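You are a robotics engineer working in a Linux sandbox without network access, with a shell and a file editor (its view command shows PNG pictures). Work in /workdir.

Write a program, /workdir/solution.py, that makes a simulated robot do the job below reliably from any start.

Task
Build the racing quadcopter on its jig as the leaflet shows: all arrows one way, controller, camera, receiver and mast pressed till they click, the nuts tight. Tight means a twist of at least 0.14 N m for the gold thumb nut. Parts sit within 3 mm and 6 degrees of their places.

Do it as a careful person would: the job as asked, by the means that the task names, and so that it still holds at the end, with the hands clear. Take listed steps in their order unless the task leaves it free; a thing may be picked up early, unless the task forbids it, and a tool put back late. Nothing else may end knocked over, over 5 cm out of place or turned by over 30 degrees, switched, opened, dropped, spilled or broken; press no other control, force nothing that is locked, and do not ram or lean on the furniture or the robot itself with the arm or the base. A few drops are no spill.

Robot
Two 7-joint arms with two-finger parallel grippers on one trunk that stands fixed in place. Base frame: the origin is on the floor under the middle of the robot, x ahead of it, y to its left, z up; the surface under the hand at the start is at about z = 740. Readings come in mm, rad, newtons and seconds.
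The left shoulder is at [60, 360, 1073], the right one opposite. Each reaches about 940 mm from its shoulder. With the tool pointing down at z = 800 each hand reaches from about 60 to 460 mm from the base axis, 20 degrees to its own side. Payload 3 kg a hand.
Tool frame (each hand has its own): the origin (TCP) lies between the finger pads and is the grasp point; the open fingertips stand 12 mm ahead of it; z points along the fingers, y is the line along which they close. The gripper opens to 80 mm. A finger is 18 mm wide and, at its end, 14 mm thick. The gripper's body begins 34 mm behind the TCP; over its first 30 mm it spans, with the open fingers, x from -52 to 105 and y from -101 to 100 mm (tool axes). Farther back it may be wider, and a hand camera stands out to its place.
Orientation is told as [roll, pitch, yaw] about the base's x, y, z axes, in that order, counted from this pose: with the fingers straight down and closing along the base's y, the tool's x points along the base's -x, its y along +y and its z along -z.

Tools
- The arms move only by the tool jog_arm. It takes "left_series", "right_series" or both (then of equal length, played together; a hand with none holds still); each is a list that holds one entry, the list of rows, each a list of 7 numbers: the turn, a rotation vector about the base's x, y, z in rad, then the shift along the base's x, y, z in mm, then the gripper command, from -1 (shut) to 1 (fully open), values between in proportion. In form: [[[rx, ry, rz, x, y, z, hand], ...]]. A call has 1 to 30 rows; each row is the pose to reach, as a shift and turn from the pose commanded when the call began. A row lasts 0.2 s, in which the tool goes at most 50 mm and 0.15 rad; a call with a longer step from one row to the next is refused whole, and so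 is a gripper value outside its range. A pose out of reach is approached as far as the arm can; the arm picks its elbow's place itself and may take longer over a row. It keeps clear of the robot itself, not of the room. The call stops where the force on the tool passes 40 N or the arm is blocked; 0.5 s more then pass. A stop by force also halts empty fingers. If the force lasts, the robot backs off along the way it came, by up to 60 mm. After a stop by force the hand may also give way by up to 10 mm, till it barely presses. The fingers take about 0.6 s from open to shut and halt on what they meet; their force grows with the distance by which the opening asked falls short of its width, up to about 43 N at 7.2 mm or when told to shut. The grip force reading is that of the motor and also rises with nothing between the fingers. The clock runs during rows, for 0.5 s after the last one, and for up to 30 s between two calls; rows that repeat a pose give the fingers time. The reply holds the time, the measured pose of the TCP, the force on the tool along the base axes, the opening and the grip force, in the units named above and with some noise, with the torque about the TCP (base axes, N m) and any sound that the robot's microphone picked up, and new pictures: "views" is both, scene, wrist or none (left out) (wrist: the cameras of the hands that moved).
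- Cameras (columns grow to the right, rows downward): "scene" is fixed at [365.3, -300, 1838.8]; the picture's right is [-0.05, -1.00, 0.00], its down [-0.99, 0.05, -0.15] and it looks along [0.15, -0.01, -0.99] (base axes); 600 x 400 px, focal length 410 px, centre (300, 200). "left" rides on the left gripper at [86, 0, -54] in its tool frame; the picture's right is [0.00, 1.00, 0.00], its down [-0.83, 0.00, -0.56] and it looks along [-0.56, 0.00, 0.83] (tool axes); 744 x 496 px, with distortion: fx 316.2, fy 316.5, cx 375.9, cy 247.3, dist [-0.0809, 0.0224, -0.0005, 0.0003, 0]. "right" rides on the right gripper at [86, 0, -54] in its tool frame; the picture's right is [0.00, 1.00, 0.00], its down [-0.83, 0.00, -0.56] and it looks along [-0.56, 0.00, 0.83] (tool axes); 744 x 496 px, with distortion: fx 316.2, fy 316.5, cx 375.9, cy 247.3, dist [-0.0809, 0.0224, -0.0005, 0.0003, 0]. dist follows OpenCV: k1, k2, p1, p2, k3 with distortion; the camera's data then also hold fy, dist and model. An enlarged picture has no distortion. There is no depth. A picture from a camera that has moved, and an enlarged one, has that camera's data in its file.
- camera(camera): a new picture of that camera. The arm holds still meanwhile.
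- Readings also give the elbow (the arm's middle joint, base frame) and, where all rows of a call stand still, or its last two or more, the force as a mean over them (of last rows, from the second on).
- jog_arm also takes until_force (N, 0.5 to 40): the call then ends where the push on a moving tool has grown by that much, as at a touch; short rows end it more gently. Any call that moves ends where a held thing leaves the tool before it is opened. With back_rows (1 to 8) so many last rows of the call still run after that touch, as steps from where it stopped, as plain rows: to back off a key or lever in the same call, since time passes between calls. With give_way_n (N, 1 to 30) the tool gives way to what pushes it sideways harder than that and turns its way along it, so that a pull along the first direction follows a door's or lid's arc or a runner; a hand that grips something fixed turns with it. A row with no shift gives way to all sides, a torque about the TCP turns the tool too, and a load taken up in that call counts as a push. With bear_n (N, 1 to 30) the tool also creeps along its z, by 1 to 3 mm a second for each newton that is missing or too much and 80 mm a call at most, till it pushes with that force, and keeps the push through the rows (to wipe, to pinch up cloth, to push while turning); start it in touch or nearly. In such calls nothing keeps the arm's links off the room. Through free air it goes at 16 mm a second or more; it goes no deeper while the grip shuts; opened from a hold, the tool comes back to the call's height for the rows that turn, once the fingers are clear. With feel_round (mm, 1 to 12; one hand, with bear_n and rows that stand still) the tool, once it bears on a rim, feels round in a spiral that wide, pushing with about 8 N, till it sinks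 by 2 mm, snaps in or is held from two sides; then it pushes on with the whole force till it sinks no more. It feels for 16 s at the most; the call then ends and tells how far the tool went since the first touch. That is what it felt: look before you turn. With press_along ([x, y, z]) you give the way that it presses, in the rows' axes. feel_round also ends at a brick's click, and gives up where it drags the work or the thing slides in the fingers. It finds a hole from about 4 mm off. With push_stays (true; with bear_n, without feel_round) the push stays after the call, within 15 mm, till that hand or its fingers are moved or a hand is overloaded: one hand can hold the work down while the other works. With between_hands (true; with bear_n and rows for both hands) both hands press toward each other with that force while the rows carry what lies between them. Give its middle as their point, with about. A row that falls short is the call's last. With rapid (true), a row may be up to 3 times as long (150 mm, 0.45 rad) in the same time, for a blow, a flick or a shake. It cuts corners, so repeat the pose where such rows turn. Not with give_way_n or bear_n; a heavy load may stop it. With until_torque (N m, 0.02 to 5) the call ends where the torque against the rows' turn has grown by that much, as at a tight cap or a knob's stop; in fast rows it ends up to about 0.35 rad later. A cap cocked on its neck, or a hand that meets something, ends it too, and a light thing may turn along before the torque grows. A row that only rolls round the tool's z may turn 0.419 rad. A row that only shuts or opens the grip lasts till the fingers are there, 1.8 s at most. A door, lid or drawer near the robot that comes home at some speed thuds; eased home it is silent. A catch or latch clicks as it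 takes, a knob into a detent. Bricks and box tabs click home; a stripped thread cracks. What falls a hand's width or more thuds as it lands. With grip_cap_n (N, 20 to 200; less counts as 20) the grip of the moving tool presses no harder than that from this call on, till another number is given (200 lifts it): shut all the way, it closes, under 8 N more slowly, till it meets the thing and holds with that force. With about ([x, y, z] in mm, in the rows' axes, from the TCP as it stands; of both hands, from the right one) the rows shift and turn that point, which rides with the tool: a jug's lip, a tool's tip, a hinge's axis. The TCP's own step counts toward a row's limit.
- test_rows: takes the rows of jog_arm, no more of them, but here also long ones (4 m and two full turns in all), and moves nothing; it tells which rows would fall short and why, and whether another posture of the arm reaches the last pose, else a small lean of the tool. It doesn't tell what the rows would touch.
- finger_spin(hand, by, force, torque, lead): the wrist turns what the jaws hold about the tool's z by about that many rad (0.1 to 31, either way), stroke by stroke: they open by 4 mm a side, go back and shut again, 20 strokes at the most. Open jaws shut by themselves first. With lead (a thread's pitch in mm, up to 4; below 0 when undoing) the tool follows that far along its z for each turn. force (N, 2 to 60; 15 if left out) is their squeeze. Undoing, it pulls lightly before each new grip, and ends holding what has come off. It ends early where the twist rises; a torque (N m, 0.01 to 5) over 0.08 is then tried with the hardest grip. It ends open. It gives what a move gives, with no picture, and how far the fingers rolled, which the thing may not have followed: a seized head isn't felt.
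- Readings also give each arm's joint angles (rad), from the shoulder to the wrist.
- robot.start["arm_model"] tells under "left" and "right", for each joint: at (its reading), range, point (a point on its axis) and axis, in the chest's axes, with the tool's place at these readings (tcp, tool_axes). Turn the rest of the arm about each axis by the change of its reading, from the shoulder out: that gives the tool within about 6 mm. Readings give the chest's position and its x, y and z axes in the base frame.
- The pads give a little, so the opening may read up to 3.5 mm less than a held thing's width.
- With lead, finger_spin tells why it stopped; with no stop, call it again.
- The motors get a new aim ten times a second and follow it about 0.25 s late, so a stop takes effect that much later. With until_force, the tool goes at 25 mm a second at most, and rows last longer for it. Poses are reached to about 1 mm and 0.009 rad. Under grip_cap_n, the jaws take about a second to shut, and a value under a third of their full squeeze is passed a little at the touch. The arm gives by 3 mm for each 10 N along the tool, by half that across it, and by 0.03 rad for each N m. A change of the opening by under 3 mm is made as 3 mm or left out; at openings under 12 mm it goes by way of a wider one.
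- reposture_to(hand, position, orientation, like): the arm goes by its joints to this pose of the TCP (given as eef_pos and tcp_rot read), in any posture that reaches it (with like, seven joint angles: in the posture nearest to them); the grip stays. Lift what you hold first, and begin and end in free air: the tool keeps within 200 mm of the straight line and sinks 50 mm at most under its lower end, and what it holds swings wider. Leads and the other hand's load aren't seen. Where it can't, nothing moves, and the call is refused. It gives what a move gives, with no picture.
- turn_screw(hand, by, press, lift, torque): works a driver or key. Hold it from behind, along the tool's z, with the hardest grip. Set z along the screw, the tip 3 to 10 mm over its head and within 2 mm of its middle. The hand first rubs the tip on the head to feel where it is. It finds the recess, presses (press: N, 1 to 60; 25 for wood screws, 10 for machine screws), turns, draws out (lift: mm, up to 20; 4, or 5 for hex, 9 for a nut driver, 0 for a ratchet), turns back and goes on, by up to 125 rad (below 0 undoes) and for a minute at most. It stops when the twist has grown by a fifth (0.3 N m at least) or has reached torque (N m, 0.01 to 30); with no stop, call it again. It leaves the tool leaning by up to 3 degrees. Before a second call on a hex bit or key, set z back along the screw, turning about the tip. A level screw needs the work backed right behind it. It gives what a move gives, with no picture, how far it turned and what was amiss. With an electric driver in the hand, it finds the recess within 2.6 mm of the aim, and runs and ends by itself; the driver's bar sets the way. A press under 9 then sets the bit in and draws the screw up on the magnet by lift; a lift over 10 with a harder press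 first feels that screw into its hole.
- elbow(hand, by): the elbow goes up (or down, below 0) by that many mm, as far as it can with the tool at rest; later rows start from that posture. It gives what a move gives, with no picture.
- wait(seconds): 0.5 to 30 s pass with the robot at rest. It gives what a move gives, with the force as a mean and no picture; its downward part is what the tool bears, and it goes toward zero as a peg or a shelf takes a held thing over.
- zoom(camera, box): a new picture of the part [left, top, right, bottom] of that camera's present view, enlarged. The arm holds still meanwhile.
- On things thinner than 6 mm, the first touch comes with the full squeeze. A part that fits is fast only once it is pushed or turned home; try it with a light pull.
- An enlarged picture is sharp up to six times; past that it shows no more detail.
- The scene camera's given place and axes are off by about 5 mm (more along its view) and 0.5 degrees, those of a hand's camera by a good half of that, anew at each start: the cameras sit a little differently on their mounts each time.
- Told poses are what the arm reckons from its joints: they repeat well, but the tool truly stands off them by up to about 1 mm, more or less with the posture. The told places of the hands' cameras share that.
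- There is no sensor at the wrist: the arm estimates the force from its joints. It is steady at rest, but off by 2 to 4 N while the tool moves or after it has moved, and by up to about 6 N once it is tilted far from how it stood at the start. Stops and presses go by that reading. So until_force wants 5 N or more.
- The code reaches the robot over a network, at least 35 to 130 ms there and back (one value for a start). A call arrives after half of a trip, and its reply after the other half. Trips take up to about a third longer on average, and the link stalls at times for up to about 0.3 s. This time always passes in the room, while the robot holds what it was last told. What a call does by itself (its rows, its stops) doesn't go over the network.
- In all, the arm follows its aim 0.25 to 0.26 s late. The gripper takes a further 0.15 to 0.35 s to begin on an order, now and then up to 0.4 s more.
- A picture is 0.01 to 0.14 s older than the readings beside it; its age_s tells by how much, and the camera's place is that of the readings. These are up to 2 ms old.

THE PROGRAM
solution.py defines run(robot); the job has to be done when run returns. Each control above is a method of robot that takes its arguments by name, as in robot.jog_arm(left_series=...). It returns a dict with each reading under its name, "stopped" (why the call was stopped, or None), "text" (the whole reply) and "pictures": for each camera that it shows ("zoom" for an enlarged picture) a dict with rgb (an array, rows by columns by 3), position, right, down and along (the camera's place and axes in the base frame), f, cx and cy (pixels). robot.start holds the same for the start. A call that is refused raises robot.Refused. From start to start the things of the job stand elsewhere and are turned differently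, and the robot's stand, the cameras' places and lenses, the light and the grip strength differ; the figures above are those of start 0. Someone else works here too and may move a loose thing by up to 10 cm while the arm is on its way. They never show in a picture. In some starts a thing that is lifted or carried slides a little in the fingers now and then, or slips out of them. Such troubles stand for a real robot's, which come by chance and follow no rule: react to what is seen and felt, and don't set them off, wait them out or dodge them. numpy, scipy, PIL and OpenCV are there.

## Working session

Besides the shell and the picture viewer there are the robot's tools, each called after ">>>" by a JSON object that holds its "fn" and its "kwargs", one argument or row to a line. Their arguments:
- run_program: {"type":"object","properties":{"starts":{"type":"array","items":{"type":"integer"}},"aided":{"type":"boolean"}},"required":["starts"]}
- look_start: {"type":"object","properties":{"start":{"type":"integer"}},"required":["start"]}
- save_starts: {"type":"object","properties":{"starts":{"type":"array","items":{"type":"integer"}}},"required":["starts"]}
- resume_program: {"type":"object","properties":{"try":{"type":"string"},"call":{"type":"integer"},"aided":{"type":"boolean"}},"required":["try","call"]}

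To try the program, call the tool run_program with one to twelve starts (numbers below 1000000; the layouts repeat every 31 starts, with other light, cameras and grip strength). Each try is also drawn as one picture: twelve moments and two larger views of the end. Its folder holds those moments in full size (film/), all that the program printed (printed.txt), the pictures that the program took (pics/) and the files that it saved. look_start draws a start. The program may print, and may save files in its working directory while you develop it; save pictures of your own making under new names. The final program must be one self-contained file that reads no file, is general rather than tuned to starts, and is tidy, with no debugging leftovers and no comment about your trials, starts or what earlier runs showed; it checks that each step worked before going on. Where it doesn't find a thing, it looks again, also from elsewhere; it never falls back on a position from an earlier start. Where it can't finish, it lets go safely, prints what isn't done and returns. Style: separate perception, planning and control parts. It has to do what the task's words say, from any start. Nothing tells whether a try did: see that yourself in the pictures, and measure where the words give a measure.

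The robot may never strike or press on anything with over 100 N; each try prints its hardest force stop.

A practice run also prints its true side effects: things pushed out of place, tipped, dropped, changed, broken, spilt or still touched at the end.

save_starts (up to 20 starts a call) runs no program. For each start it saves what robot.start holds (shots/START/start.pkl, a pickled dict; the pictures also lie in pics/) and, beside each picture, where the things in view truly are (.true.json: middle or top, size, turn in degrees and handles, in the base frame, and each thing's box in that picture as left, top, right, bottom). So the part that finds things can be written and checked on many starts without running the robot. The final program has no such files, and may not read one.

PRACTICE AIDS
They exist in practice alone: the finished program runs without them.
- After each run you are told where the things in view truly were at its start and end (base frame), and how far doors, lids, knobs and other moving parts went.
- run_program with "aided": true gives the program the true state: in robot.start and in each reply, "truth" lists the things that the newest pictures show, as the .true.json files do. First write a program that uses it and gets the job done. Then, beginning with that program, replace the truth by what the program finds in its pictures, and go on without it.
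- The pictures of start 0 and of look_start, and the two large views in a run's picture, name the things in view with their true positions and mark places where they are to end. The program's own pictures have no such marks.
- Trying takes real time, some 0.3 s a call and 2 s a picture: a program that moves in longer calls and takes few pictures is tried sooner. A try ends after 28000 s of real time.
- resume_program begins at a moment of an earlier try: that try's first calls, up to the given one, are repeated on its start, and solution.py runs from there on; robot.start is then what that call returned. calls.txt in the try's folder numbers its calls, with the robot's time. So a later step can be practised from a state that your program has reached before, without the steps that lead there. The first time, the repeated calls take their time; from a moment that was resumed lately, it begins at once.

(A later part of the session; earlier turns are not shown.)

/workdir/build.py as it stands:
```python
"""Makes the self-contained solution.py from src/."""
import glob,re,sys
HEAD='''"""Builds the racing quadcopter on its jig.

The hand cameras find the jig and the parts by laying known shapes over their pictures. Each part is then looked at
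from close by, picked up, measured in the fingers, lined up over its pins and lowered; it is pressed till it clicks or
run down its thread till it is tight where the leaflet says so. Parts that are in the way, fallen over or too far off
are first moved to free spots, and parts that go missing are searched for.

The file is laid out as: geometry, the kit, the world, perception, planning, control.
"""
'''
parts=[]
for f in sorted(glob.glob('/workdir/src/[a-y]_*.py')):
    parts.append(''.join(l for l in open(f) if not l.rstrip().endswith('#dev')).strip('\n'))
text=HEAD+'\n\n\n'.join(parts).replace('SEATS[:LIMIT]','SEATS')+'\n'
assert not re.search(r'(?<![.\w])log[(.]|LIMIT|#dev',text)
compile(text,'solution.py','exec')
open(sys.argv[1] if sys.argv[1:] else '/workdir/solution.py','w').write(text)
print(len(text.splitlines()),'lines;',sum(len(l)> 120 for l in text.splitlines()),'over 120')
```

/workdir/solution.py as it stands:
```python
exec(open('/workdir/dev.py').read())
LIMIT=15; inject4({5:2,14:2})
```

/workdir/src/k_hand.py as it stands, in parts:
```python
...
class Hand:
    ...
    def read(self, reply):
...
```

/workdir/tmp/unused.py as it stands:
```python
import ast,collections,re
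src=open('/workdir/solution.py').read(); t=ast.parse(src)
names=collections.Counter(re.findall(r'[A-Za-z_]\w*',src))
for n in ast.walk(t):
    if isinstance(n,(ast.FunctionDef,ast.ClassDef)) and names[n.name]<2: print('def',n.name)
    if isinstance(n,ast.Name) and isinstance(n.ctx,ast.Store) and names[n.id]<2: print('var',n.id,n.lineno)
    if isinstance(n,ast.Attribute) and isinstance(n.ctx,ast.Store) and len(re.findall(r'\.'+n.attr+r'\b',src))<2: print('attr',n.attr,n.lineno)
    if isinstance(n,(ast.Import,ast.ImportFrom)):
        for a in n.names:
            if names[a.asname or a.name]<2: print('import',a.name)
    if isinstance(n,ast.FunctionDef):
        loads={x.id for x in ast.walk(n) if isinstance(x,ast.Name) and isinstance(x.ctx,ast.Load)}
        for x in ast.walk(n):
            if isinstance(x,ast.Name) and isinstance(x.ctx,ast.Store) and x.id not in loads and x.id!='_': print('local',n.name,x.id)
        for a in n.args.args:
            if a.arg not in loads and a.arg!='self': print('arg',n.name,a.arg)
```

View /workdir/tmp/o.png

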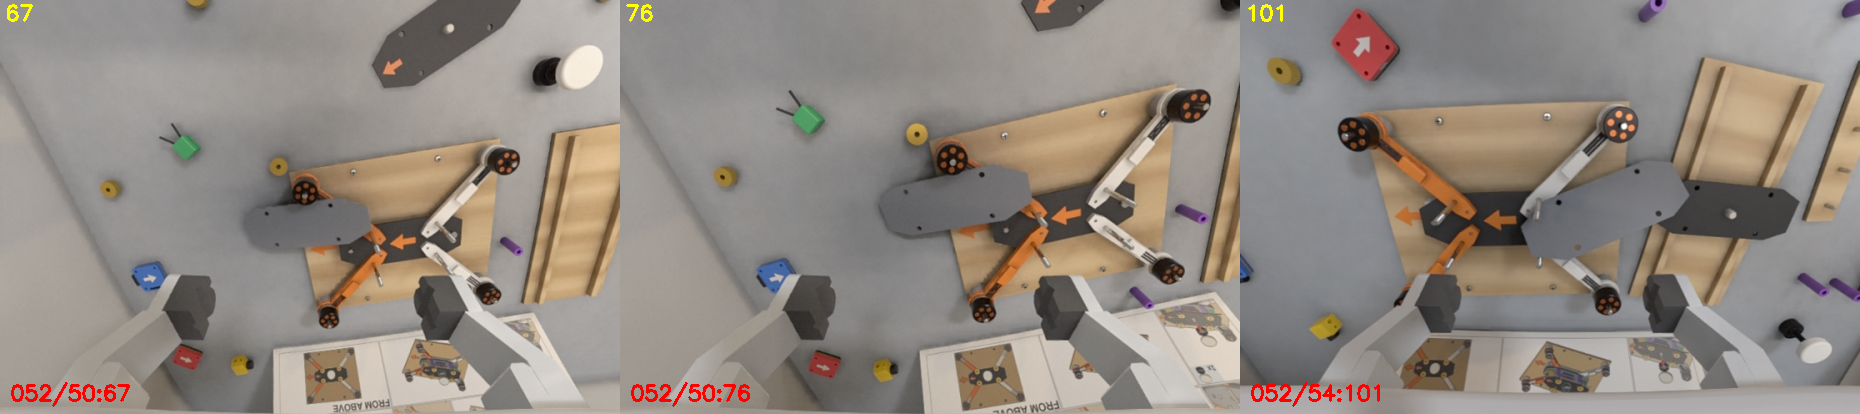

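```bash
cd /workdir && cat src/e_*.py | sed -n 1,330p
```

```text
# =====================================================================================
# Perception, part 2: finding things by their colours and edges
# =====================================================================================

HUES = {"red": (-20, 10, 0.45, 2), "orange": (11, 28, 0.36, 2), "wood": (27, 43, 0.26, 0.6),
        "yellow": (32, 62, 0.58, 2), "green": (105, 170, 0.3, 2), "blue": (200, 245, 0.4, 2),
        "purple": (250, 325, 0.2, 2)}  # the range of hue and of saturation, where the table counts as neutral
COLOURS = list(HUES) + ["black", "white", "grey"]
BOXES = ("camera", "receiver")
QUARTER_TURNS = [turn(z=k * np.pi / 2) for k in (1, 2, 3)]
FLIPS = {kind: [shift(z=height) @ turn(x=np.pi)] for kind, height in (("camera", 24), ("receiver", 16), ("nut", 12))}
TWINS = {  # the turns, in a thing's own frame, after which its outline is much the same
    "jig": [turn(z=np.pi)], "camera": FLIPS["camera"],
    **dict.fromkeys(("bottom plate", "deck plate", "top plate"), [shift(5) @ turn(z=np.pi)]),
    **dict.fromkeys(("power board", "controller", "receiver"), QUARTER_TURNS)}
USUAL_RESTS = {"camera": 3, "standoff": 2}  # in how many of their rests these often lie; other parts stand upright
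Guess = namedtuple("Guess", "score pose view pattern")
Found = namedtuple("Found", "kind pose score")


def ramp(values, low, high):
    return np.clip((values - low) / (high - low), 0, 1)


def table_colour(pictures):
    """The colour that the table has for one camera: the commonest of the pale, even ones."""
    pixels = np.vstack([cv2.resize(rgb, None, fx=0.125, fy=0.125, interpolation=cv2.INTER_AREA)[:42].reshape(-1, 3)
                        for rgb in pictures]).astype(float) + 1
    tints = np.log(pixels[:, [0, 2]] / pixels[:, [1]])
    pale = (norm(tints) < 0.4) & (pixels[:, 1] > 0.5 * np.median(pixels[:, 1]))
    pixels, tints = pixels[pale], tints[pale]
    trials = tints[::max(1, len(tints) // 200)]
    support = (norm(tints[None] - trials[:, None]) < 0.03).sum(1) * np.exp(3 * (trials[:, 1] - trials[:, 0]))
    return np.median(pixels[norm(tints - trials[support.argmax()]) < 0.04], axis=0)


def colour_maps(view):
    """For each of the colours, how well each pixel agrees with it, from 0 to 255."""
    if "colours" not in view.cache:
        balanced = cv2.GaussianBlur(view.rgb.astype(np.float32), (0, 0), 0.6) / view.neutral.astype(np.float32)
        hue, saturation, value = cv2.split(cv2.cvtColor(balanced, cv2.COLOR_RGB2HSV))
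        hue = np.where(hue > 335, hue - 360, hue)
        small, pale = (cv2.resize(layer, None, fx=0.125, fy=0.125, interpolation=cv2.INTER_AREA)
                       for layer in (value, saturation))
        light = np.ones_like(small)
        for blur in (9, 5):
            table = ((pale < 0.13) & (small > 0.6 * light) & (small < 1.3 * light)).astype(np.float32)
            total, count = (cv2.GaussianBlur(a, (0, 0), blur) for a in (small * table, table))
            light = (total + 0.05 * light) / (count + 0.05)
        value = value / cv2.resize(light, value.shape[::-1])
        tinted = ramp(value * saturation, 0.08, 0.2)
        saturation = saturation + 0.5 * ramp(value, 1.5, 1.9) * ramp(hue, 40, 45) * ramp(saturation, 0.2, 0.3)  # gleams
        maps = [ramp(hue, low - 3, low + 2) * ramp(hue, high + 3, high - 2)
                * ramp(saturation, least - 0.08, least + 0.06) * ramp(saturation, most + 0.06, most - 0.06) * tinted
                for low, high, least, most in HUES.values()]
        neutral = ramp(saturation, 0.26, 0.16)
        black, white = ramp(value, 0.68, 0.5) * ramp(value * saturation, 0.42, 0.28), ramp(value, 1.12, 1.35) * neutral
        maps += [black, white, neutral * (1 - black) * (1 - white)]
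        view.cache["colours"] = (255 * np.array(maps)).astype(np.uint8)
    return view.cache["colours"]


class Pattern:
    """Points of a thing that lies in one of its rests, with the colours that should and should not show there."""

    def __init__(self, kind, rest):
        self.kind, self.shape, self.rest = kind, SHAPES[kind], rest
        self.on_edge = "plate" in kind and abs(rest[2, 2]) < 0.3  # it is then told by its face, seen foreshortened
        rest = rests(kind)[1] if self.on_edge else rest
        pitch = max(0.5, self.shape.radius / 150)
        first, top, owner, foot = self.shape.relief(rest, pitch)
        names = np.array([COLOURS.index(colour) if colour else -2 for colour in self.shape.colours] + [-1])
        labels = names[owner].astype(np.int32)
        for colour, mark in self.shape.marks if rest[2, 2] > 0.9 else []:
            corners = np.round(apply(rest, mark)[:, 1::-1] / pitch - first[::-1]).astype(np.int32)
            cv2.fillPoly(labels, [corners], COLOURS.index(colour) if colour else -2)
        random = np.random.default_rng(0)
        areas = {label: (labels == label).sum() * pitch ** 2 for label in np.unique(labels) if label >= 0}
        self.main = max(areas, key=areas.get)
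        self.area = areas[self.main]
        groups = []
        for label, area in areas.items():
            depth = distance_transform_edt(labels == label) * pitch
            least = min(max(1.5, pitch), 0.55 * depth.max())
            cells = random.permutation(np.argwhere(depth >= least))[:16]
            if label == self.main:
                inside = distance_transform_edt(owner >= 0) * pitch
                rim = np.argwhere((depth >= least) & (inside < least + 2.5))
                cells = np.vstack([cells, random.permutation(rim)[:26]])
            high, low = top[tuple(cells.T)], foot[tuple(cells.T)]
            sunk = random.random(len(cells)) * (high - low) * (len(areas) == 1)
            groups.append((np.c_[(cells + first) * pitch, high - sunk], label, True, area ** 0.3))
        if COLOURS[self.main] != "grey" or len(areas) == 1:  # the table is grey too, so marks are the better sign
            padded = np.pad(owner < 0, 16, constant_values=True)
            gap, nearest = distance_transform_edt(padded, return_indices=True)
            cells = random.permutation(np.argwhere(np.abs(gap * pitch - max(4.5, 3 * pitch)) < pitch))[:36]
            beside = tuple(nearest[:, cells[:, 0], cells[:, 1]] - 16)
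            groups.append((np.c_[(cells - 16 + first) * pitch, (top[beside] + foot[beside]) / 2], self.main, False,
                           self.area ** 0.3))
        self.points = apply(inverse(rest), np.vstack([group[0] for group in groups]))
        member = np.repeat(np.arange(len(groups)), [len(group[0]) for group in groups])
        self.colours, self.wanted, powers = (np.array([group[k] for group in groups]) for k in (1, 2, 3))
        self.colours, self.wanted, self.powers = self.colours[member], self.wanted[member], powers / powers.sum()
        self.points[:, 1] *= np.where(self.wanted, 0.6, 1.7) if self.on_edge else 1
        self.groups = (member[:, None] == np.arange(len(groups))).astype(np.float32)
        keys = [COLOURS.index(name) for name in ("orange", "black") if "plate" in kind]
        self.keys = {key: areas[key] for key in keys if key in areas} or {self.main: self.area}

    def scores(self, poses, views):
        """How well the colours agree with the pictures, for each of many poses."""
        points = placed(poses, self.points)
        total, count = np.zeros((2,) + points.shape[:2], np.float32)
        for view in views:
            rows, columns, shown = view.cells(points)
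            total += colour_maps(view)[self.colours, rows, columns] * shown
            count += shown
        agree = np.where(self.wanted, total / 255, count - total / 255)
        doubt = 0.08 * self.groups.sum(0)
        shares = (agree @ self.groups + 0.3 * doubt) / (count @ self.groups + doubt)
        return np.exp(np.log(0.05 + 0.95 * shares) @ self.powers)

    def guesses(self, world, view, level, within):
        """For each patch of a key colour in the picture, the pose on that level that suits it best."""
        guesses, random = [], world.random
        for key, area in self.keys.items():
            patches = ((colour_maps(view)[key] > 110) & view.unhidden()).astype(np.uint8)
            patches &= view.covered([world.jig.body]) if COLOURS[key] == "grey" else 1
            count, labels, stats, middles = cv2.connectedComponentsWithStats(patches)
            anchors = apply(self.rest, self.points[(self.colours == key) & self.wanted])
            for index in range(1, count):
                left, top, width, height, size = stats[index]
                place = view.on_level(middles[index], level)[0] if size > 5 else None
                size = size / view.scale(place) ** 2 / area if size > 5 and within(place) else 0
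                if not 0.12 < size < 25:
                    continue
                pixels = np.argwhere(labels[top:top + height, left:left + width] == index)[:, ::-1] + [left, top]
                trials = int((120 + 14 * min(self.shape.radius, 130)) * np.clip(size, 0.7, 3))
                anchor = anchors[random.integers(len(anchors), size=trials)]
                spins = Rotation.from_rotvec(random.uniform(-np.pi, np.pi, (trials, 1)) * UP)
                poses = np.tile(np.eye(4), (trials, 1, 1))
                poses[:, :3, :3] = spins.as_matrix()
                poses[:, :3, 3] = view.on_level(pixels[random.integers(len(pixels), size=trials)],
                                                level + anchor[:, 2]) - spins.apply(anchor)
                poses = poses @ self.rest
                scores = self.scores(poses, [view])
                for _ in range(1 + (size > 1.5) + (size > 3)):
                    best = scores.argmax()
                    guesses.append(Guess(scores[best], poses[best], view, self))
                    apart = norm((poses - poses[best])[:, :3] @ np.r_[self.shape.middle, 1])
                    scores = scores * (apart > self.shape.radius)
        return guesses


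@functools.cache
def patterns(kind):
    return [Pattern(kind, rest) for rest in rests(kind) + [tipped(kind, down) for down in PROPPED.get(kind, [])]]


def climb(pattern, pose, views, spreads, random, rounds=6, trials=130):
    """Improves a rough pose by rounds of random steps; spreads holds typical steps. None if the colours are wrong."""
    shape, best = pattern.shape, 0.0
    for number in range(rounds):
        steps = random.standard_normal((trials, len(spreads))) @ spreads
        steps[0] = 0
        poses = stepped(shape, pose, steps)
        scores = pattern.scores(poses, views)
        if number == 2:
            if best < 0.45:
                return None
            edge_scores = edge_scorer(shape, pose, views, 110)
        if number >= 2:
            scores = scores * (0.25 + edge_scores(poses, 2.5 if number < rounds - 2 else 1.3))
        order = np.argsort(-scores)[:trials // 8]
        pose, best = poses[order[0]], scores[order[0]]
        spreads = np.vstack([(steps[order] - steps[order].mean(0)) / np.sqrt(len(order)) * 0.9, 0.45 * spreads])
    return pose


def judge(pattern, pose, views):
    """From 0 to 1, how well colours and edges together bear out that the thing lies there."""
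    edges = edge_scorer(pattern.shape, pose, views, 220)(pose[None], 0.5)[0]
    return float(pattern.scores(pose[None], views)[0] * np.sqrt(edges))


def best_views(shape, pose, views, most=4):
    """The views that show the thing largest."""
    middle = apply(pose, shape.middle)
    points = apply(pose, shape.points[::max(1, len(shape.points) // 30)])
    merits = np.array([view.sees(points).mean() ** 2 * view.scale(middle) / norm(view.eye - middle) for view in views])
    return [views[k] for k in np.argsort(-merits)[:most] if merits[k] > 0.1 * merits.max()]


def arrow_match(shape, pose, views):
    """From 0 to 1, how well the pictures show the thing's arrow near where this pose puts it; None if out of view."""
    mark = shape.marks[0][1]
    middle, length = (mark.min(0) + mark.max(0)) / 2, np.ptp(mark[:, 0])
    points = middle + grid((0.7 * length, length / 12), (0.5 * length, length / 12), 0, 0, 0, 0)[:, :3]
    inside = np.array([cv2.pointPolygonTest(mark[:, :2].astype(np.float32), point[:2], False) > 0 for point in points])
    points = apply(pose, points + grid((4, 1), (1, 1), 0, 0, 0, 0)[:, None, :3])
    expected, matches = unit(inside - inside.mean()), []
    for view in views:
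        rows, columns, shown = view.cells(points)
        tones = view.tones(0.8)[rows, columns]
        if shown.mean() > 0.9:
            tones = (tones - tones[shown].mean(0)) * shown[..., None]
            matches.append(norm(expected @ tones) / (norm(tones.reshape(len(tones), -1)) + 0.2))
    return np.mean(matches, axis=0).max() if matches else None


def right_way_round(pattern, pose, views, spreads, reaches):
    """Of this pose and those that the thing's outline can hardly tell from it, the right one."""
    shape = pattern.shape
    twins = [pose @ twin for twin in TWINS.get(pattern.kind, [])]
    if twins and shape.marks and shape.marks[0][0] and pose[2, 2] > 0.5:
        best = int(np.argmax([arrow_match(shape, pose, views) or 0.7]
                             + [arrow_match(shape, twin, views) or 0.35 for twin in twins]))
        return refine(shape, twins[best - 1], views, spreads, (3,) + reaches, 200).pose if best else pose
    if pattern.on_edge and len(views) > 1:  # it takes several views to tell to which side its studs point
        twins += [other @ shift(z=3) @ turn(x=np.pi) for other in [pose] + twins]
    twins = [refine(shape, twin, views, spreads, reaches, 200).pose for twin in twins if abs(twin - pose)[2, 2] < 0.5]
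    return max([pose] + twins, key=lambda candidate: judge(pattern, candidate, views)) if twins else pose


def pin_down(pattern, pose, source, views, random, tilts):
    """From a guess in one view to the best fit in all of them.

    There is one attempt for each of the tilts, which tells how far the thing may lean; with 0 it keeps its height too.
    """
    shape, best = pattern.shape, Found(pattern.kind, pose, 0.0)
    views, ray = best_views(shape, pose, views), source.eye - apply(pose, shape.middle)
    wide, reaches = 1.5 + shape.radius / 25, (2.5, 1.5, 1)
    for tilt in tilts:
        if not views or (best.score > 0.7 and shape.radius < 50):
            break
        spreads = np.diag([wide, wide, 0, tilt, tilt, 0.04 + 2.5 / shape.radius])
        spreads[2, :3] = bool(tilt) * 7 * ray / ray[2]
        rough = climb(pattern, moved(pose, 0.8 * spreads[2]), views, spreads, random, rounds=9 if tilt else 6)
        if rough is None:
            continue
        bounds = [2, 2, 2, tilt, tilt, 0.1] if tilt else [2, 2, 0.3, 0.002, 0.002, 0.1]
        fit = right_way_round(pattern, refine(shape, rough, views, bounds, reaches, 200).pose, views, bounds, reaches)
        score = judge(pattern, fit, views)
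        if score > best.score + 0.015 and lowest(shape, fit) > lowest(shape, pose) - 5 - 2 * tilt * shape.radius:
            best = Found(pattern.kind, fit, score)
    return best


def overlap(kind, pose, other_kind, other_pose):
    """Whether two things in these poses would take up much of the same room."""
    pair = sorted([(SHAPES[kind], pose), (SHAPES[other_kind], other_pose)], key=lambda entry: entry[0].radius)
    (small, small_pose), (large, large_pose) = pair
    if norm(apply(small_pose, small.middle) - apply(large_pose, large.middle)) > small.radius + large.radius:
        return False
    if kind == other_kind and norm((apply(pose, small.middle) - apply(other_pose, small.middle))[:2]) < 8:
        return True
    back = inverse(large_pose) @ small_pose
    apart = norm(apply(back, small.middle) - large.middle)
    if "plate" in kind and "plate" in other_kind and abs(back[2, 3]) > 6:  # one lies over the other
        return False
    if other_kind in KIT and small.radius > 0.7 * large.radius and apart < min(small.radius * 0.6, 16):
        return True
    gaps = large.gaps(apply(back, small.points[::max(1, len(small.points) // 60)]))
    near = np.mean(gaps < (2 if kind in KIT and other_kind in KIT else -1.5))
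    return near > (0.3 if small.radius > 0.6 * large.radius else 0.6)


def distinct(entries, known):
    """The best of the finds that clash neither with each other nor with a known thing, best first."""
    chosen = []
    for entry in sorted(entries, key=lambda entry: -entry.score):
        if not any(overlap(entry.kind, entry.pose, other.kind, other.pose) for other in chosen + known):
            chosen.append(entry)
    return chosen


def floating(world, kind, poses):
    """For each pose, whether the part would hang in the air."""
    return world.rise(placed(poses, part_points(kind)[::3]), WIDE, world.things) < -8


def lifted(world, guess, views):
    """A guess from one view, moved along the line of sight to the height at which all the views agree best."""
    shape, ray = guess.pattern.shape, guess.view.eye - apply(guess.pose, guess.pattern.shape.middle)
    heights = world.level - lowest(shape, guess.pose) + np.arange(0, 80, 3)
    poses = stepped(shape, guess.pose, np.outer(heights, np.r_[ray / ray[2], 0, 0, 0]))
    scores = guess.pattern.scores(poses, views) * ~floating(world, guess.pattern.kind, poses)
    return guess._replace(score=scores.max(), pose=poses[scores.argmax()])


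def first_guesses(world, lying, views, tumbled):
    """Rough poses in which the colours suggest one of these patterns, best first."""
    regions = [(world.level, world.in_work_area)]
    regions += [(world.level + 45, lambda place: norm((place - world.jig.middle)[:2]) < 150)] * tumbled
    guesses = [guess for pattern, view, (level, within) in itertools.product(lying, views, regions)
               for guess in pattern.guesses(world, view, level, within) if guess.score > 0.4]
    guesses = [lifted(world, guess, views) if tumbled else guess for guess in guesses]
    return sorted(guesses, key=lambda guess: -guess.score)


def find(world, lying, views, tumbled):
    """Finds of one kind's patterns that are none of the known things. A tumbled part may lie aslant and high up."""
    kind = lying[0].kind
    shape, count, found, tried = SHAPES[kind], world.missing(kind), [], []
    tilts = (0, 0.12 if shape.radius > 50 else 0.03) + (0.3,) * tumbled
    for score, pose, view, pattern in first_guesses(world, lying, views, tumbled):
        middle = apply(pose, shape.middle)
        repeats = sum(other is pattern and norm(middle - place) < 8 + shape.radius / 3 for other, place in tried)
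        sure = [entry for entry in found if entry.score > 0.6]
        if len(tried) > (2 if tumbled else 8) + 6 * count or (len(sure) >= count and score < 0.7):
            break
        if (repeats >= 1 + (not any(overlap(kind, pose, kind, entry.pose) for entry in sure))
                or not world.in_work_area(middle)
                or any(overlap(kind, pose, thing.kind, thing.pose) for thing in world.mistakable(kind))):
            continue
        tried.append((pattern, middle))
        entry = pin_down(pattern, pose, view, views, world.random, tilts)
        middle = apply(entry.pose, shape.middle)
        fixtures = [thing for thing in world.things if thing.kind not in KIT]
        sunk = world.heights(middle[None], 0, fixtures)[0] - lowest(shape, entry.pose)
        if 3 < sunk < 25 and shape.radius < 45 and not tumbled:
            ray = view.eye - middle
            entry = pin_down(pattern, shift(*ray * sunk / ray[2]) @ entry.pose, view, views, world.random, tilts)
        elif not tumbled and floating(world, kind, entry.pose[None])[0]:
            entry = max(pin_down(pattern, pose, view, views, world.random, [0]),
                        entry._replace(score=entry.score - 0.1), key=lambda option: option.score)
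        unusual = USUAL_RESTS.get(kind, 1) <= patterns(kind).index(pattern) < len(rests(kind))
        if lowest(shape, entry.pose) > world.level - 5 and not (tumbled and floating(world, kind, entry.pose[None])[0]):
            found.append(entry._replace(score=entry.score - 0.08 * unusual))
    return found
```

```bash
cd /workdir && cat src/b_*.py; sed -n 12,32p src/i_*.py
```

```text
# =====================================================================================
# The kit. A part's frame has its origin on the underside, x along the arrow and z up.
# =====================================================================================

def arrow(x, length, z):
    half = [(x - length / 2, 0.13 * length), (x, 0.13 * length), (x, 0.35 * length), (x + length / 2, 0)]
    return at_height(mirrored(half), z)


def hole(x, y, radius, z):
    return None, at_height(circle(x, y, radius), z)


def pin(x, y, radius, low, high, bevel, run=None):
    return lathe(x, y, (radius, low), (radius, high - (run or bevel)), (radius - bevel, high))


def four(x, y):
    return [(x, y), (x, -y), (-x, y), (-x, -y)]


def block(half_x, half_y, bevel, low, high):
    half = [(-half_x, half_y - bevel), (bevel - half_x, half_y), (half_x - bevel, half_y), (half_x, half_y - bevel)]
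    return prism(mirrored(half), low, high)


def motor_arm(colour):
    """The origin is at the hole for the stud, and the motor lies along x."""
    return Shape([(colour, prism(mirrored([(-21, 5), (-8, 8.5), (84, 7.1)]), 0, 5)),
                  (colour, cylinder(96, 0, 15.5, 0, 5)), (colour, rounded_box(34, 60, -5.8, 5.8, 3, 10, 1.2)),
                  ("black", box(60, 83, -3.9, 3.9, 4, 6.6)), (None, cylinder(96, 0, 12, 5, 10)),
                  ("black", pin(96, 0, 13.9, 10, 24, 0.8)), (None, pin(96, 0, 2.5, 24, 34, 0.5))],
                 [hole(0, 0, 2.7, 5), hole(-15, 0, 1.75, 5)]
                 + [hole(96 + x, y, 2.55, 24) for x, y in circle(0, 0, 8.5, 6)])


STUDS = four(40, 22)
POSTS = four(15.25, 15.25)
PLATE = prism(mirrored([(-75, 18), (-52, 29), (52, 29), (80, 14)]), 0, 3)
BOARD = mirrored([(-20.5, 16.5), (-19.33, 19.33), (-16.5, 20.5), (16.5, 20.5), (19.33, 19.33), (20.5, 16.5)])
STUD_HOLES = [hole(x, y, 2.8, 3) for x, y in STUDS]
KEY_HOLES = [hole(-5, 0, 2.7, 0), hole(5.5, 0, 1.7, 0)]

SHAPES = {
    "jig": Shape(
        [("wood", box(-124.3, 124.3, -106.3, 106.3, 0, 6)), (None, box(-71.75, 74.65, -19.8, 19.8, 6, 17.6)),
         (None, pin(-63, 0, 4.9, 17.6, 24.9, 0.8)), (None, pin(65.9, 0, 3, 17.6, 24.9, 0.8))]
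        + [(None, cylinder(x, y, 11.75, 6, 20.6)) for x, y in four(107.5, 89.6)],
        [("orange", arrow(99.8, 35.8, 6))], spacing=2),
    "rack": Shape(
        [("wood", box(-130, 130, -57.5, 57.5, 0, 5))]
        + [("wood", box(-130, 130, y - 4, y + 4, 5, 15)) for y in (-39.5, 39.5)], spacing=3),
    "peg strip": Shape(
        [("wood", box(-80, 80, -16, 16, 0, 5.5))] + [(None, cylinder(x, 0, 2.2, 5.5, 16)) for x in (-60, -20, 20, 60)],
        spacing=2),
    "leaflet": Shape(
        [("white", np.array([(x, y, z) for y in (-210, 210) for x, z in ((0, 0), (131, 266.5), (132, 266), (1, 0))])),
         (None, np.array([(x, y, z) for y in (-209, 209) for x, z in ((2, 0), (62, 120), (165, 0))]))], spacing=5),
    "bottom plate": Shape(
        [("black", PLATE)] + [(None, pin(x, y, 2.5, 3, 52.4, 1, 1.2)) for x, y in STUDS]
        + [(None, pin(x, y, 1.4, 3, 7.6, 0.5)) for x, y in four(29.39, 11.39)],
        [("orange", arrow(0, 32.2, 3.15)), hole(-63, 0, 5.25, 3), hole(66, 0, 3.25, 3)]),
    "orange arm": motor_arm("orange"),
    "white arm": motor_arm("white"),
    "deck plate": Shape(
        [("grey", PLATE)] + [(None, pin(x, y, 1.5, 3, 22.4, 0.6, 1.2)) for x, y in POSTS]
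        + [(None, pin(x, 0, radius, 3, 8, 0.6)) for x, radius in ((-64, 2.5), (-53.5, 1.5), (56, 2.5), (66.5, 1.5))],
        [("orange", arrow(31, 14.1, 3.1)), ("black", at_height(mirrored([(-11.5, 11.5), (11.5, 11.5)]), 3.2))]
        + STUD_HOLES),
    "power board": Shape(
        [("blue", prism(BOARD, 0, 9)), ("black", rod((-25, -9, 4.5), (-25, 9, 4.5), 4.35))],
        [("white", arrow(0, 20.1, 9)), ("black", at_height([(-9, -15), (9, -15), (9, -19), (-9, -19)], 9))]
        + [hole(x, y, 1.9, 9) for x, y in POSTS]),
    "controller": Shape(
        [("red", prism(BOARD, 4.3, 10)), ("black", prism(BOARD, 0, 4.3))],
        [("white", arrow(0, 20.1, 10))] + [hole(x, y, 1.9, 10) for x, y in POSTS]),
    "receiver": Shape(
        [("green", rounded_box(-10.9, 10.9, -9.4, 9.4, 6.4, 16, 1.4)), ("green", block(10.7, 9.2, 0.8, 0, 6.4))]
        + [("black", rod((-10.9, 5.2 * side, 11.7), (-26.8, 10.9 * side, 15.4), 1.3)) for side in (1, -1)],
        KEY_HOLES),
    "camera": Shape(
        [("yellow", rounded_box(-11, 11, -9.5, 9.5, 5.5, 24, 2.1)), ("yellow", block(10.9, 9.4, 1.2, 0, 5.5)),
         ("black", apply(shift(0, 0, 14.5) @ turn(0, np.pi / 2, 0), pin(0, 0, 6.9, 11, 20, 1)))], KEY_HOLES),
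    "standoff": Shape([("purple", cylinder(0, 0, 6, 0, 30))], [hole(0, 0, 2.9, 30)]),
    "top plate": Shape(
        [("black", PLATE), (None, pin(0, 0, 4, 3, 12.2, 1))], [("orange", arrow(64, 22.2, 3.1))] + STUD_HOLES),
    "nut": Shape([("yellow", cylinder(0, 0, 10.3, 3, 12)), (None, cylinder(0, 0, 7.3, 0, 3))],
                 [hole(0, 0, 2.8, z) for z in (12, 0)] * 3),  # the hole counts thrice, as the knurled rim tells little
    "mast": Shape(
        [("white", lathe(0, 0, (19, 36), (19, 41), (18.6, 42.5), (17.5, 43.6), (16, 44))),
         ("black", cylinder(0, 0, 14, 0, 9.5)), ("black", cylinder(0, 0, 8.6, 9.5, 12.2)),
         ("black", cylinder(0, 0, 4, 12.2, 36))]),
}


def alike(kind, other_kind):
    return SHAPES[kind].colours[0] == SHAPES[other_kind].colours[0] or "plate" in kind and "plate" in other_kind


ROUND = ("standoff", "nut", "mast")
SIDES = [(0, 1, 0), (0, -1, 0)]
ARM_FALLS = [(-0.07, 1, 0.08), (-0.07, -1, 0.08), (-0.22, 0.9, 1), (-0.22, -0.9, 1), (0, 0, 1)]
FALLEN = {  # the directions, in a part's frame, that can point down when it does not stand upright
    "bottom plate": [(0, 0, 1), (0, 1, 0.09), (0, -1, 0.09)], "orange arm": ARM_FALLS, "white arm": ARM_FALLS,
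    "power board": [(0, 0, 1), (1, 0, 0)] + SIDES, "controller": [(0, 0, 1), (1, 0, 0), (-1, 0, 0)] + SIDES,
    "receiver": SIDES + [(0, 0, 1), (1, 0, 0)], "camera": SIDES + [(0, 0, 1), (-1, 0, 0)], "standoff": [(0, 1, 0)],
    "nut": [(0, 0, 1), (0, 1, 0)], "mast": [(0, 1, -0.14), (0, 0, 1)]}
PROPPED = dict.fromkeys(("deck plate", "top plate"), [(0, 1, -0.62), (0, -1, -0.62)])  # likewise, against the studs


def grounded(shape, pose):
    """The pose shifted so that the shape touches the level of the origin, with its middle over that."""
    return shift(*-apply(pose, shape.middle)[:2], -lowest(shape, pose)) @ pose


def tipped(kind, down):
    """A thing's pose on a level top when that direction of its own points down."""
    down = unit(np.array(down, float))
    axis = np.cross(down, -UP)
    axis = unit(axis) if axis.any() else np.array([1.0, 0, 0])
    return grounded(SHAPES[kind], turn(*axis * np.arccos(-down[2])))


@functools.cache
def rests(kind):
    """The poses in which a thing can lie on a level top; upright comes first."""
    return [tipped(kind, down) for down in [-UP] + FALLEN.get(kind, [])]


def rest_of(kind, pose):
    """The number of the rest that this pose is nearest to."""
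    if kind in ROUND:
        return int(np.argmin([abs(rest[2, 2] - pose[2, 2]) for rest in rests(kind)]))
    return int(np.argmax([rest[2, :3] @ pose[2, :3] for rest in rests(kind)]))


TOOL_DOWN = np.diag([-1.0, 1.0, -1.0, 1.0])
FULLY_OPEN = 80.0


def finger_solids(width):
    """The two fingers, that far apart, in the tool's frame: pads, tips and their slanted stems."""
    side = [(-8.55, -5.3), (8.55, -5.3), (8.55, 9.85), (6.2, 12), (-6.2, 12), (-8.55, 9.85)]
    stem = [(8.55, 8.1, -5.3), (8.55, 15.6, -5.3), (10.6, 25.05, -22.5), (10.6, 17.4, -22.5)]
    finger = [np.array([(x, y, z) for x, z in side for y in faces]) for faces in ((-0.1, 9.45), (9.45, 14.3))]
    finger.append(np.array([(sign * x, y, z) for sign in (1, -1) for x, y, z in stem]))
    return [apply(turn(z=angle) @ shift(y=width / 2), solid) for angle in (0, np.pi) for solid in finger]


def palm_solids(width):
    """The rest of the hand: the fingers' roots, the body, the box and the camera on it, and the flange."""
    roots = [apply(turn(z=angle) @ shift(y=width / 2), box(-10.6, 10.6, 11, 26, -34, -22.5)) for angle in (0, np.pi)]
    body = np.vstack([box(-21, 21, -101, 101, -36, -34), box(-32, 32, -104, 104, -100, -60)])
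    return roots + [body, box(-53, -26, -16, 16, -84, -46), box(26, 106, -22, 22, -85, -58),
                    box(72, 106, -16, 16, -60, -43), cylinder(0, 0, 48, -160, -88)]


@functools.lru_cache(maxsize=8)
def hand_shape(width):
    return Shape([(None, solid) for solid in finger_solids(width) + palm_solids(width)[:3]], spacing=50)


# A seat: where a part belongs in the jig's frame, how far above that its holes meet the pins, and how it is made fast.
Seat = namedtuple("Seat", "kind pose entry fastening", defaults=[None])
ARM_SEATS = [Seat("orange arm" if x > 0 else "white arm", flat(x, y, 21, np.arctan2(np.sign(y), np.sign(x))), 49.4)
             for x, y in STUDS]
SEATS = ([Seat("bottom plate", shift(z=18), 7)] + ARM_SEATS
         + [Seat("deck plate", shift(z=26), 44.4), Seat("power board", shift(z=30), 18.4),
            Seat("controller", shift(z=39.1), 9.3, "click"), Seat("receiver", shift(-59, 0, 29), 5, "click"),
            Seat("camera", shift(61, 0, 29), 5, "click")]
         + [Seat("standoff", shift(x, y, 29), 41.4) for x, y in STUDS] + [Seat("top plate", shift(z=59), 11.4)]
         + [Seat("nut", shift(x, y, 62), 8.4, "thread") for x, y in STUDS] + [Seat("mast", shift(z=62), 9.2, "click")])
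KIT = Counter(seat.kind for seat in SEATS)

# A pinch: a point between two faces, the line across them (None if the part is round there), their distance,
# how far past the point the fingertips should and must reach, and a cost. Those under 1 are firm enough for fitting.
# In a skew pinch the pads do not lie flat on faces, so the part may turn between them.
Pinch = namedtuple("Pinch", "point axis width sink least cost skew", defaults=[False])
ALONG, ACROSS = (1, 0, 0), (0, 1, 0)


def edge_pinches(*places):
    return [Pinch((x, 0, 1.5), ACROSS, 58, 4, 0.8, abs(x) / 40) for x in places]


MOTOR_PINCH = Pinch((96, 0, 17), None, 27.8, 5, 2, 2)
ARM_PINCHES = [Pinch((46, 0, 2.5), ACROSS, 15.4, 4, 1, 0), Pinch((30, 0, 2.5), ACROSS, 15.8, 4, 1, 0.5),
               Pinch((62, 0, 2.5), ACROSS, 14.9, 4, 1, 0.6), MOTOR_PINCH,
               Pinch((47, 0, 5), (0, 0, 1), 10, 5, 0, 3), Pinch((72, 0, 3.3), (0, 0, 1), 6.6, 5, 0, 3.5)]
BOARD_PINCHES = [Pinch((0, 0, 5), ACROSS, 41, 4, 1, 0), Pinch((0, 0, 5), (0, 0, 1), 10, 5, 1, 2)] + [
    Pinch((0, 0, 5), (1, y, 0), 54.7, 4, 1, 3) for y in (1, -1)]
PINCHES = {
    "bottom plate": edge_pinches(0, 9, -9) + [Pinch((x, 0, 42), ACROSS, 49, 6, 2, 2) for x in (40, -40)]
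    + [Pinch((x, y, 40), None, 5, 6, 3, 4) for x, y in STUDS],
    "deck plate": edge_pinches(0, 10, -10, 25, -25) + [Pinch((0, 0, 14), (1, y, 0), 46.1, 5, 2, 3) for y in (1, -1)]
    + [Pinch((0, y, 14), ALONG, 33.5, 5, 2, 2.5) for y in (15.25, -15.25)]
    + [Pinch((x, 0, 14), ACROSS, 33.5, 5, 2, 2.5) for x in (15.25, -15.25)],
    "top plate": edge_pinches(0, 12, -12, 25, -25, 38, -38) + [Pinch((0, 0, 8), None, 8, 4, 2, 2.5)],
    "orange arm": ARM_PINCHES, "white arm": ARM_PINCHES,
    "power board": BOARD_PINCHES + [Pinch((-4.4, 0, 4.5), ALONG, 49.9, 4, 2, 1.5)],
    "controller": BOARD_PINCHES + [Pinch((0, 0, 5), ALONG, 41, 4, 1, 0.2)],
    "receiver": [Pinch((0, 0, 9), ACROSS, 18.8, 5, 2, 0), Pinch((0, 0, 8), (0, 0, 1), 16, 5, 2, 1)],
    "camera": [Pinch((0, 0, 14.5), ACROSS, 19, 5, 2, 0), Pinch((4.5, 0, 14.5), ALONG, 31, 8, 3, 1),
               Pinch((0, 0, 12), (0, 0, 1), 24, 6, 2, 1)],
    "standoff": [Pinch((0, 0, 24), None, 12, 5, 2.5, 0), Pinch((0, 0, 6), None, 12, 5, 2.5, 1),
                 Pinch((0, 0, 15), (0, 0, 1), 30, 5, 2.5, 1)],
    "nut": [Pinch((0, 0, 7.5), None, 20.2, 5, 2.5, 0), Pinch((0, 0, 6), (0, 0, 1), 12, 5, 2.5, 1)],
    "mast": [Pinch((0, 0, 38.5), None, 38, 6, 2.5, 0), Pinch((0, 0, 5), None, 28, 5, 2.5, 1.5),
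             Pinch((0, 0, 22), (0, 0, 1), 44, 5, 2.5, 2)],
}
TOPPLES_AT = {"orange arm": 0.42, "white arm": 0.42, "bottom plate": 0.72}  # the roll at which it falls over
STROKE_TURNS, STROKE_SLOPES = range(-45, 46, 5), np.array([38, 32, 26, 21, 17]) * DEG
EASY_STRETCH = 688.0


def strain(stretch):
    return max(0.0, stretch - EASY_STRETCH) / 10


def tool_frame(across, ahead):
    pose = np.eye(4)
    ahead = unit(ahead - (ahead @ across) * across)
    pose[:3, :3] = np.c_[cross(across, ahead), across, ahead]
    return pose


def pinch_poses(pose, pinch):
    """Each way to set the fingers at this pinch of a part: the tool's pose, its lean, whether it is square on, and
    the slope of the line between the two faces."""
    point, upright = apply(pose, pinch.point), pose[2, 2] > 0.85
    lines = np.outer((1, -1), unit(np.array(pinch.axis, float))) if pinch.axis else at_height(circle(0, 0, 1, 24), 0)
```

```bash
cd /workdir && export OMP_NUM_THREADS=1 && nproc && (for s in 0 3 5 14 25; do (timeout 400 python3 tmp/mock.py $s 2>&1 | tail -2 | cut -c1-200 | sed "s/^/[$s] /") & done; wait) ; python3 build.py && wc -l solution.py && awk 'length>120' solution.py | head; python3 tmp/unused.py | head; python3 -m pyflakes solution.py 2>&1 | head; grep -n "#dev\|log(\|log\.\|LIMIT\|open(" solution.py | head
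```

```text
1
[0] == 0
[0]    bottomp:l>-26 nut:r>49!690 powerbo:r~-15 receive:r~49 camera:r>-26 camera:r>-26 sim 658 cpu 47
[25] == 25
[25]    receive:r~49 standof:r> standof:r> whitear:r>-26 bottomp:l>!690 deckpla:l> camera:r> camera:r>-26 mast:l> sim 733 cpu 58
[5] == 5
[5]    topplat:r> deckpla:r> nut:r>-15 bottomp:l> powerbo:r> receive:r~40 camera:r> camera:r>49 standof:l> standof:r>-26 nut:r>-15 mast:l>-34 sim 794 cpu 63
[14] == 14
[14]    topplat:r> nut:r>-15 nut:r>-15 whitear:r~49 bottomp:l> orangea:r>40 orangea:r>15 receive:r~49 camera:r> camera:r>-26 standof:l> nut:l> mast:l>-26 sim 828 cpu 66
[3] == 3
[3]    standof:r> orangea:r40 HOE(nut,104,26,684) bottomp:l> orangea:r> whitear:r> receive:r~49 camera:r>-26 standof:l>-15 nut:l>-15 mast:l> sim 771 cpu 68
3017 lines; 0 over 120
3017 solution.py
python3.13: No module named pyflakes
939:    tints = np.log(pixels[:, [0, 2]] / pixels[:, [1]])
1030:        return np.exp(np.log(0.05 + 0.95 * shares) @ self.powers)
```

```bash
cd /workdir && cp solution.py bak/solution_053.py && cp -r src bak/src_053 && python3 -c "import ast;ast.parse(open('solution.py').read())" && head -30 solution.py
```

```text
"""Builds the racing quadcopter on its jig.

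The hand cameras find the jig and the parts by laying known shapes over their pictures. Each part is then looked at
from close by, picked up, measured in the fingers, lined up over its pins and lowered; it is pressed till it clicks or
run down its thread till it is tight where the leaflet says so. Parts that are in the way, fallen over or too far off
are first moved to free spots, and parts that go missing are searched for.

The file is laid out as: geometry, the kit, the world, perception, planning, control.
"""
import contextlib
import copy
import functools
import itertools
import math
from collections import Counter, namedtuple

import cv2
import numpy as np
from scipy.ndimage import distance_transform_edt
from scipy.sparse.csgraph import dijkstra
from scipy.spatial import ConvexHull
from scipy.spatial.transform import Rotation

# =====================================================================================
# Geometry (mm and rad; a pose is a 4 x 4 matrix)
# =====================================================================================

DEG = np.pi / 180
UP = np.array([0.0, 0.0, 1.0])
```

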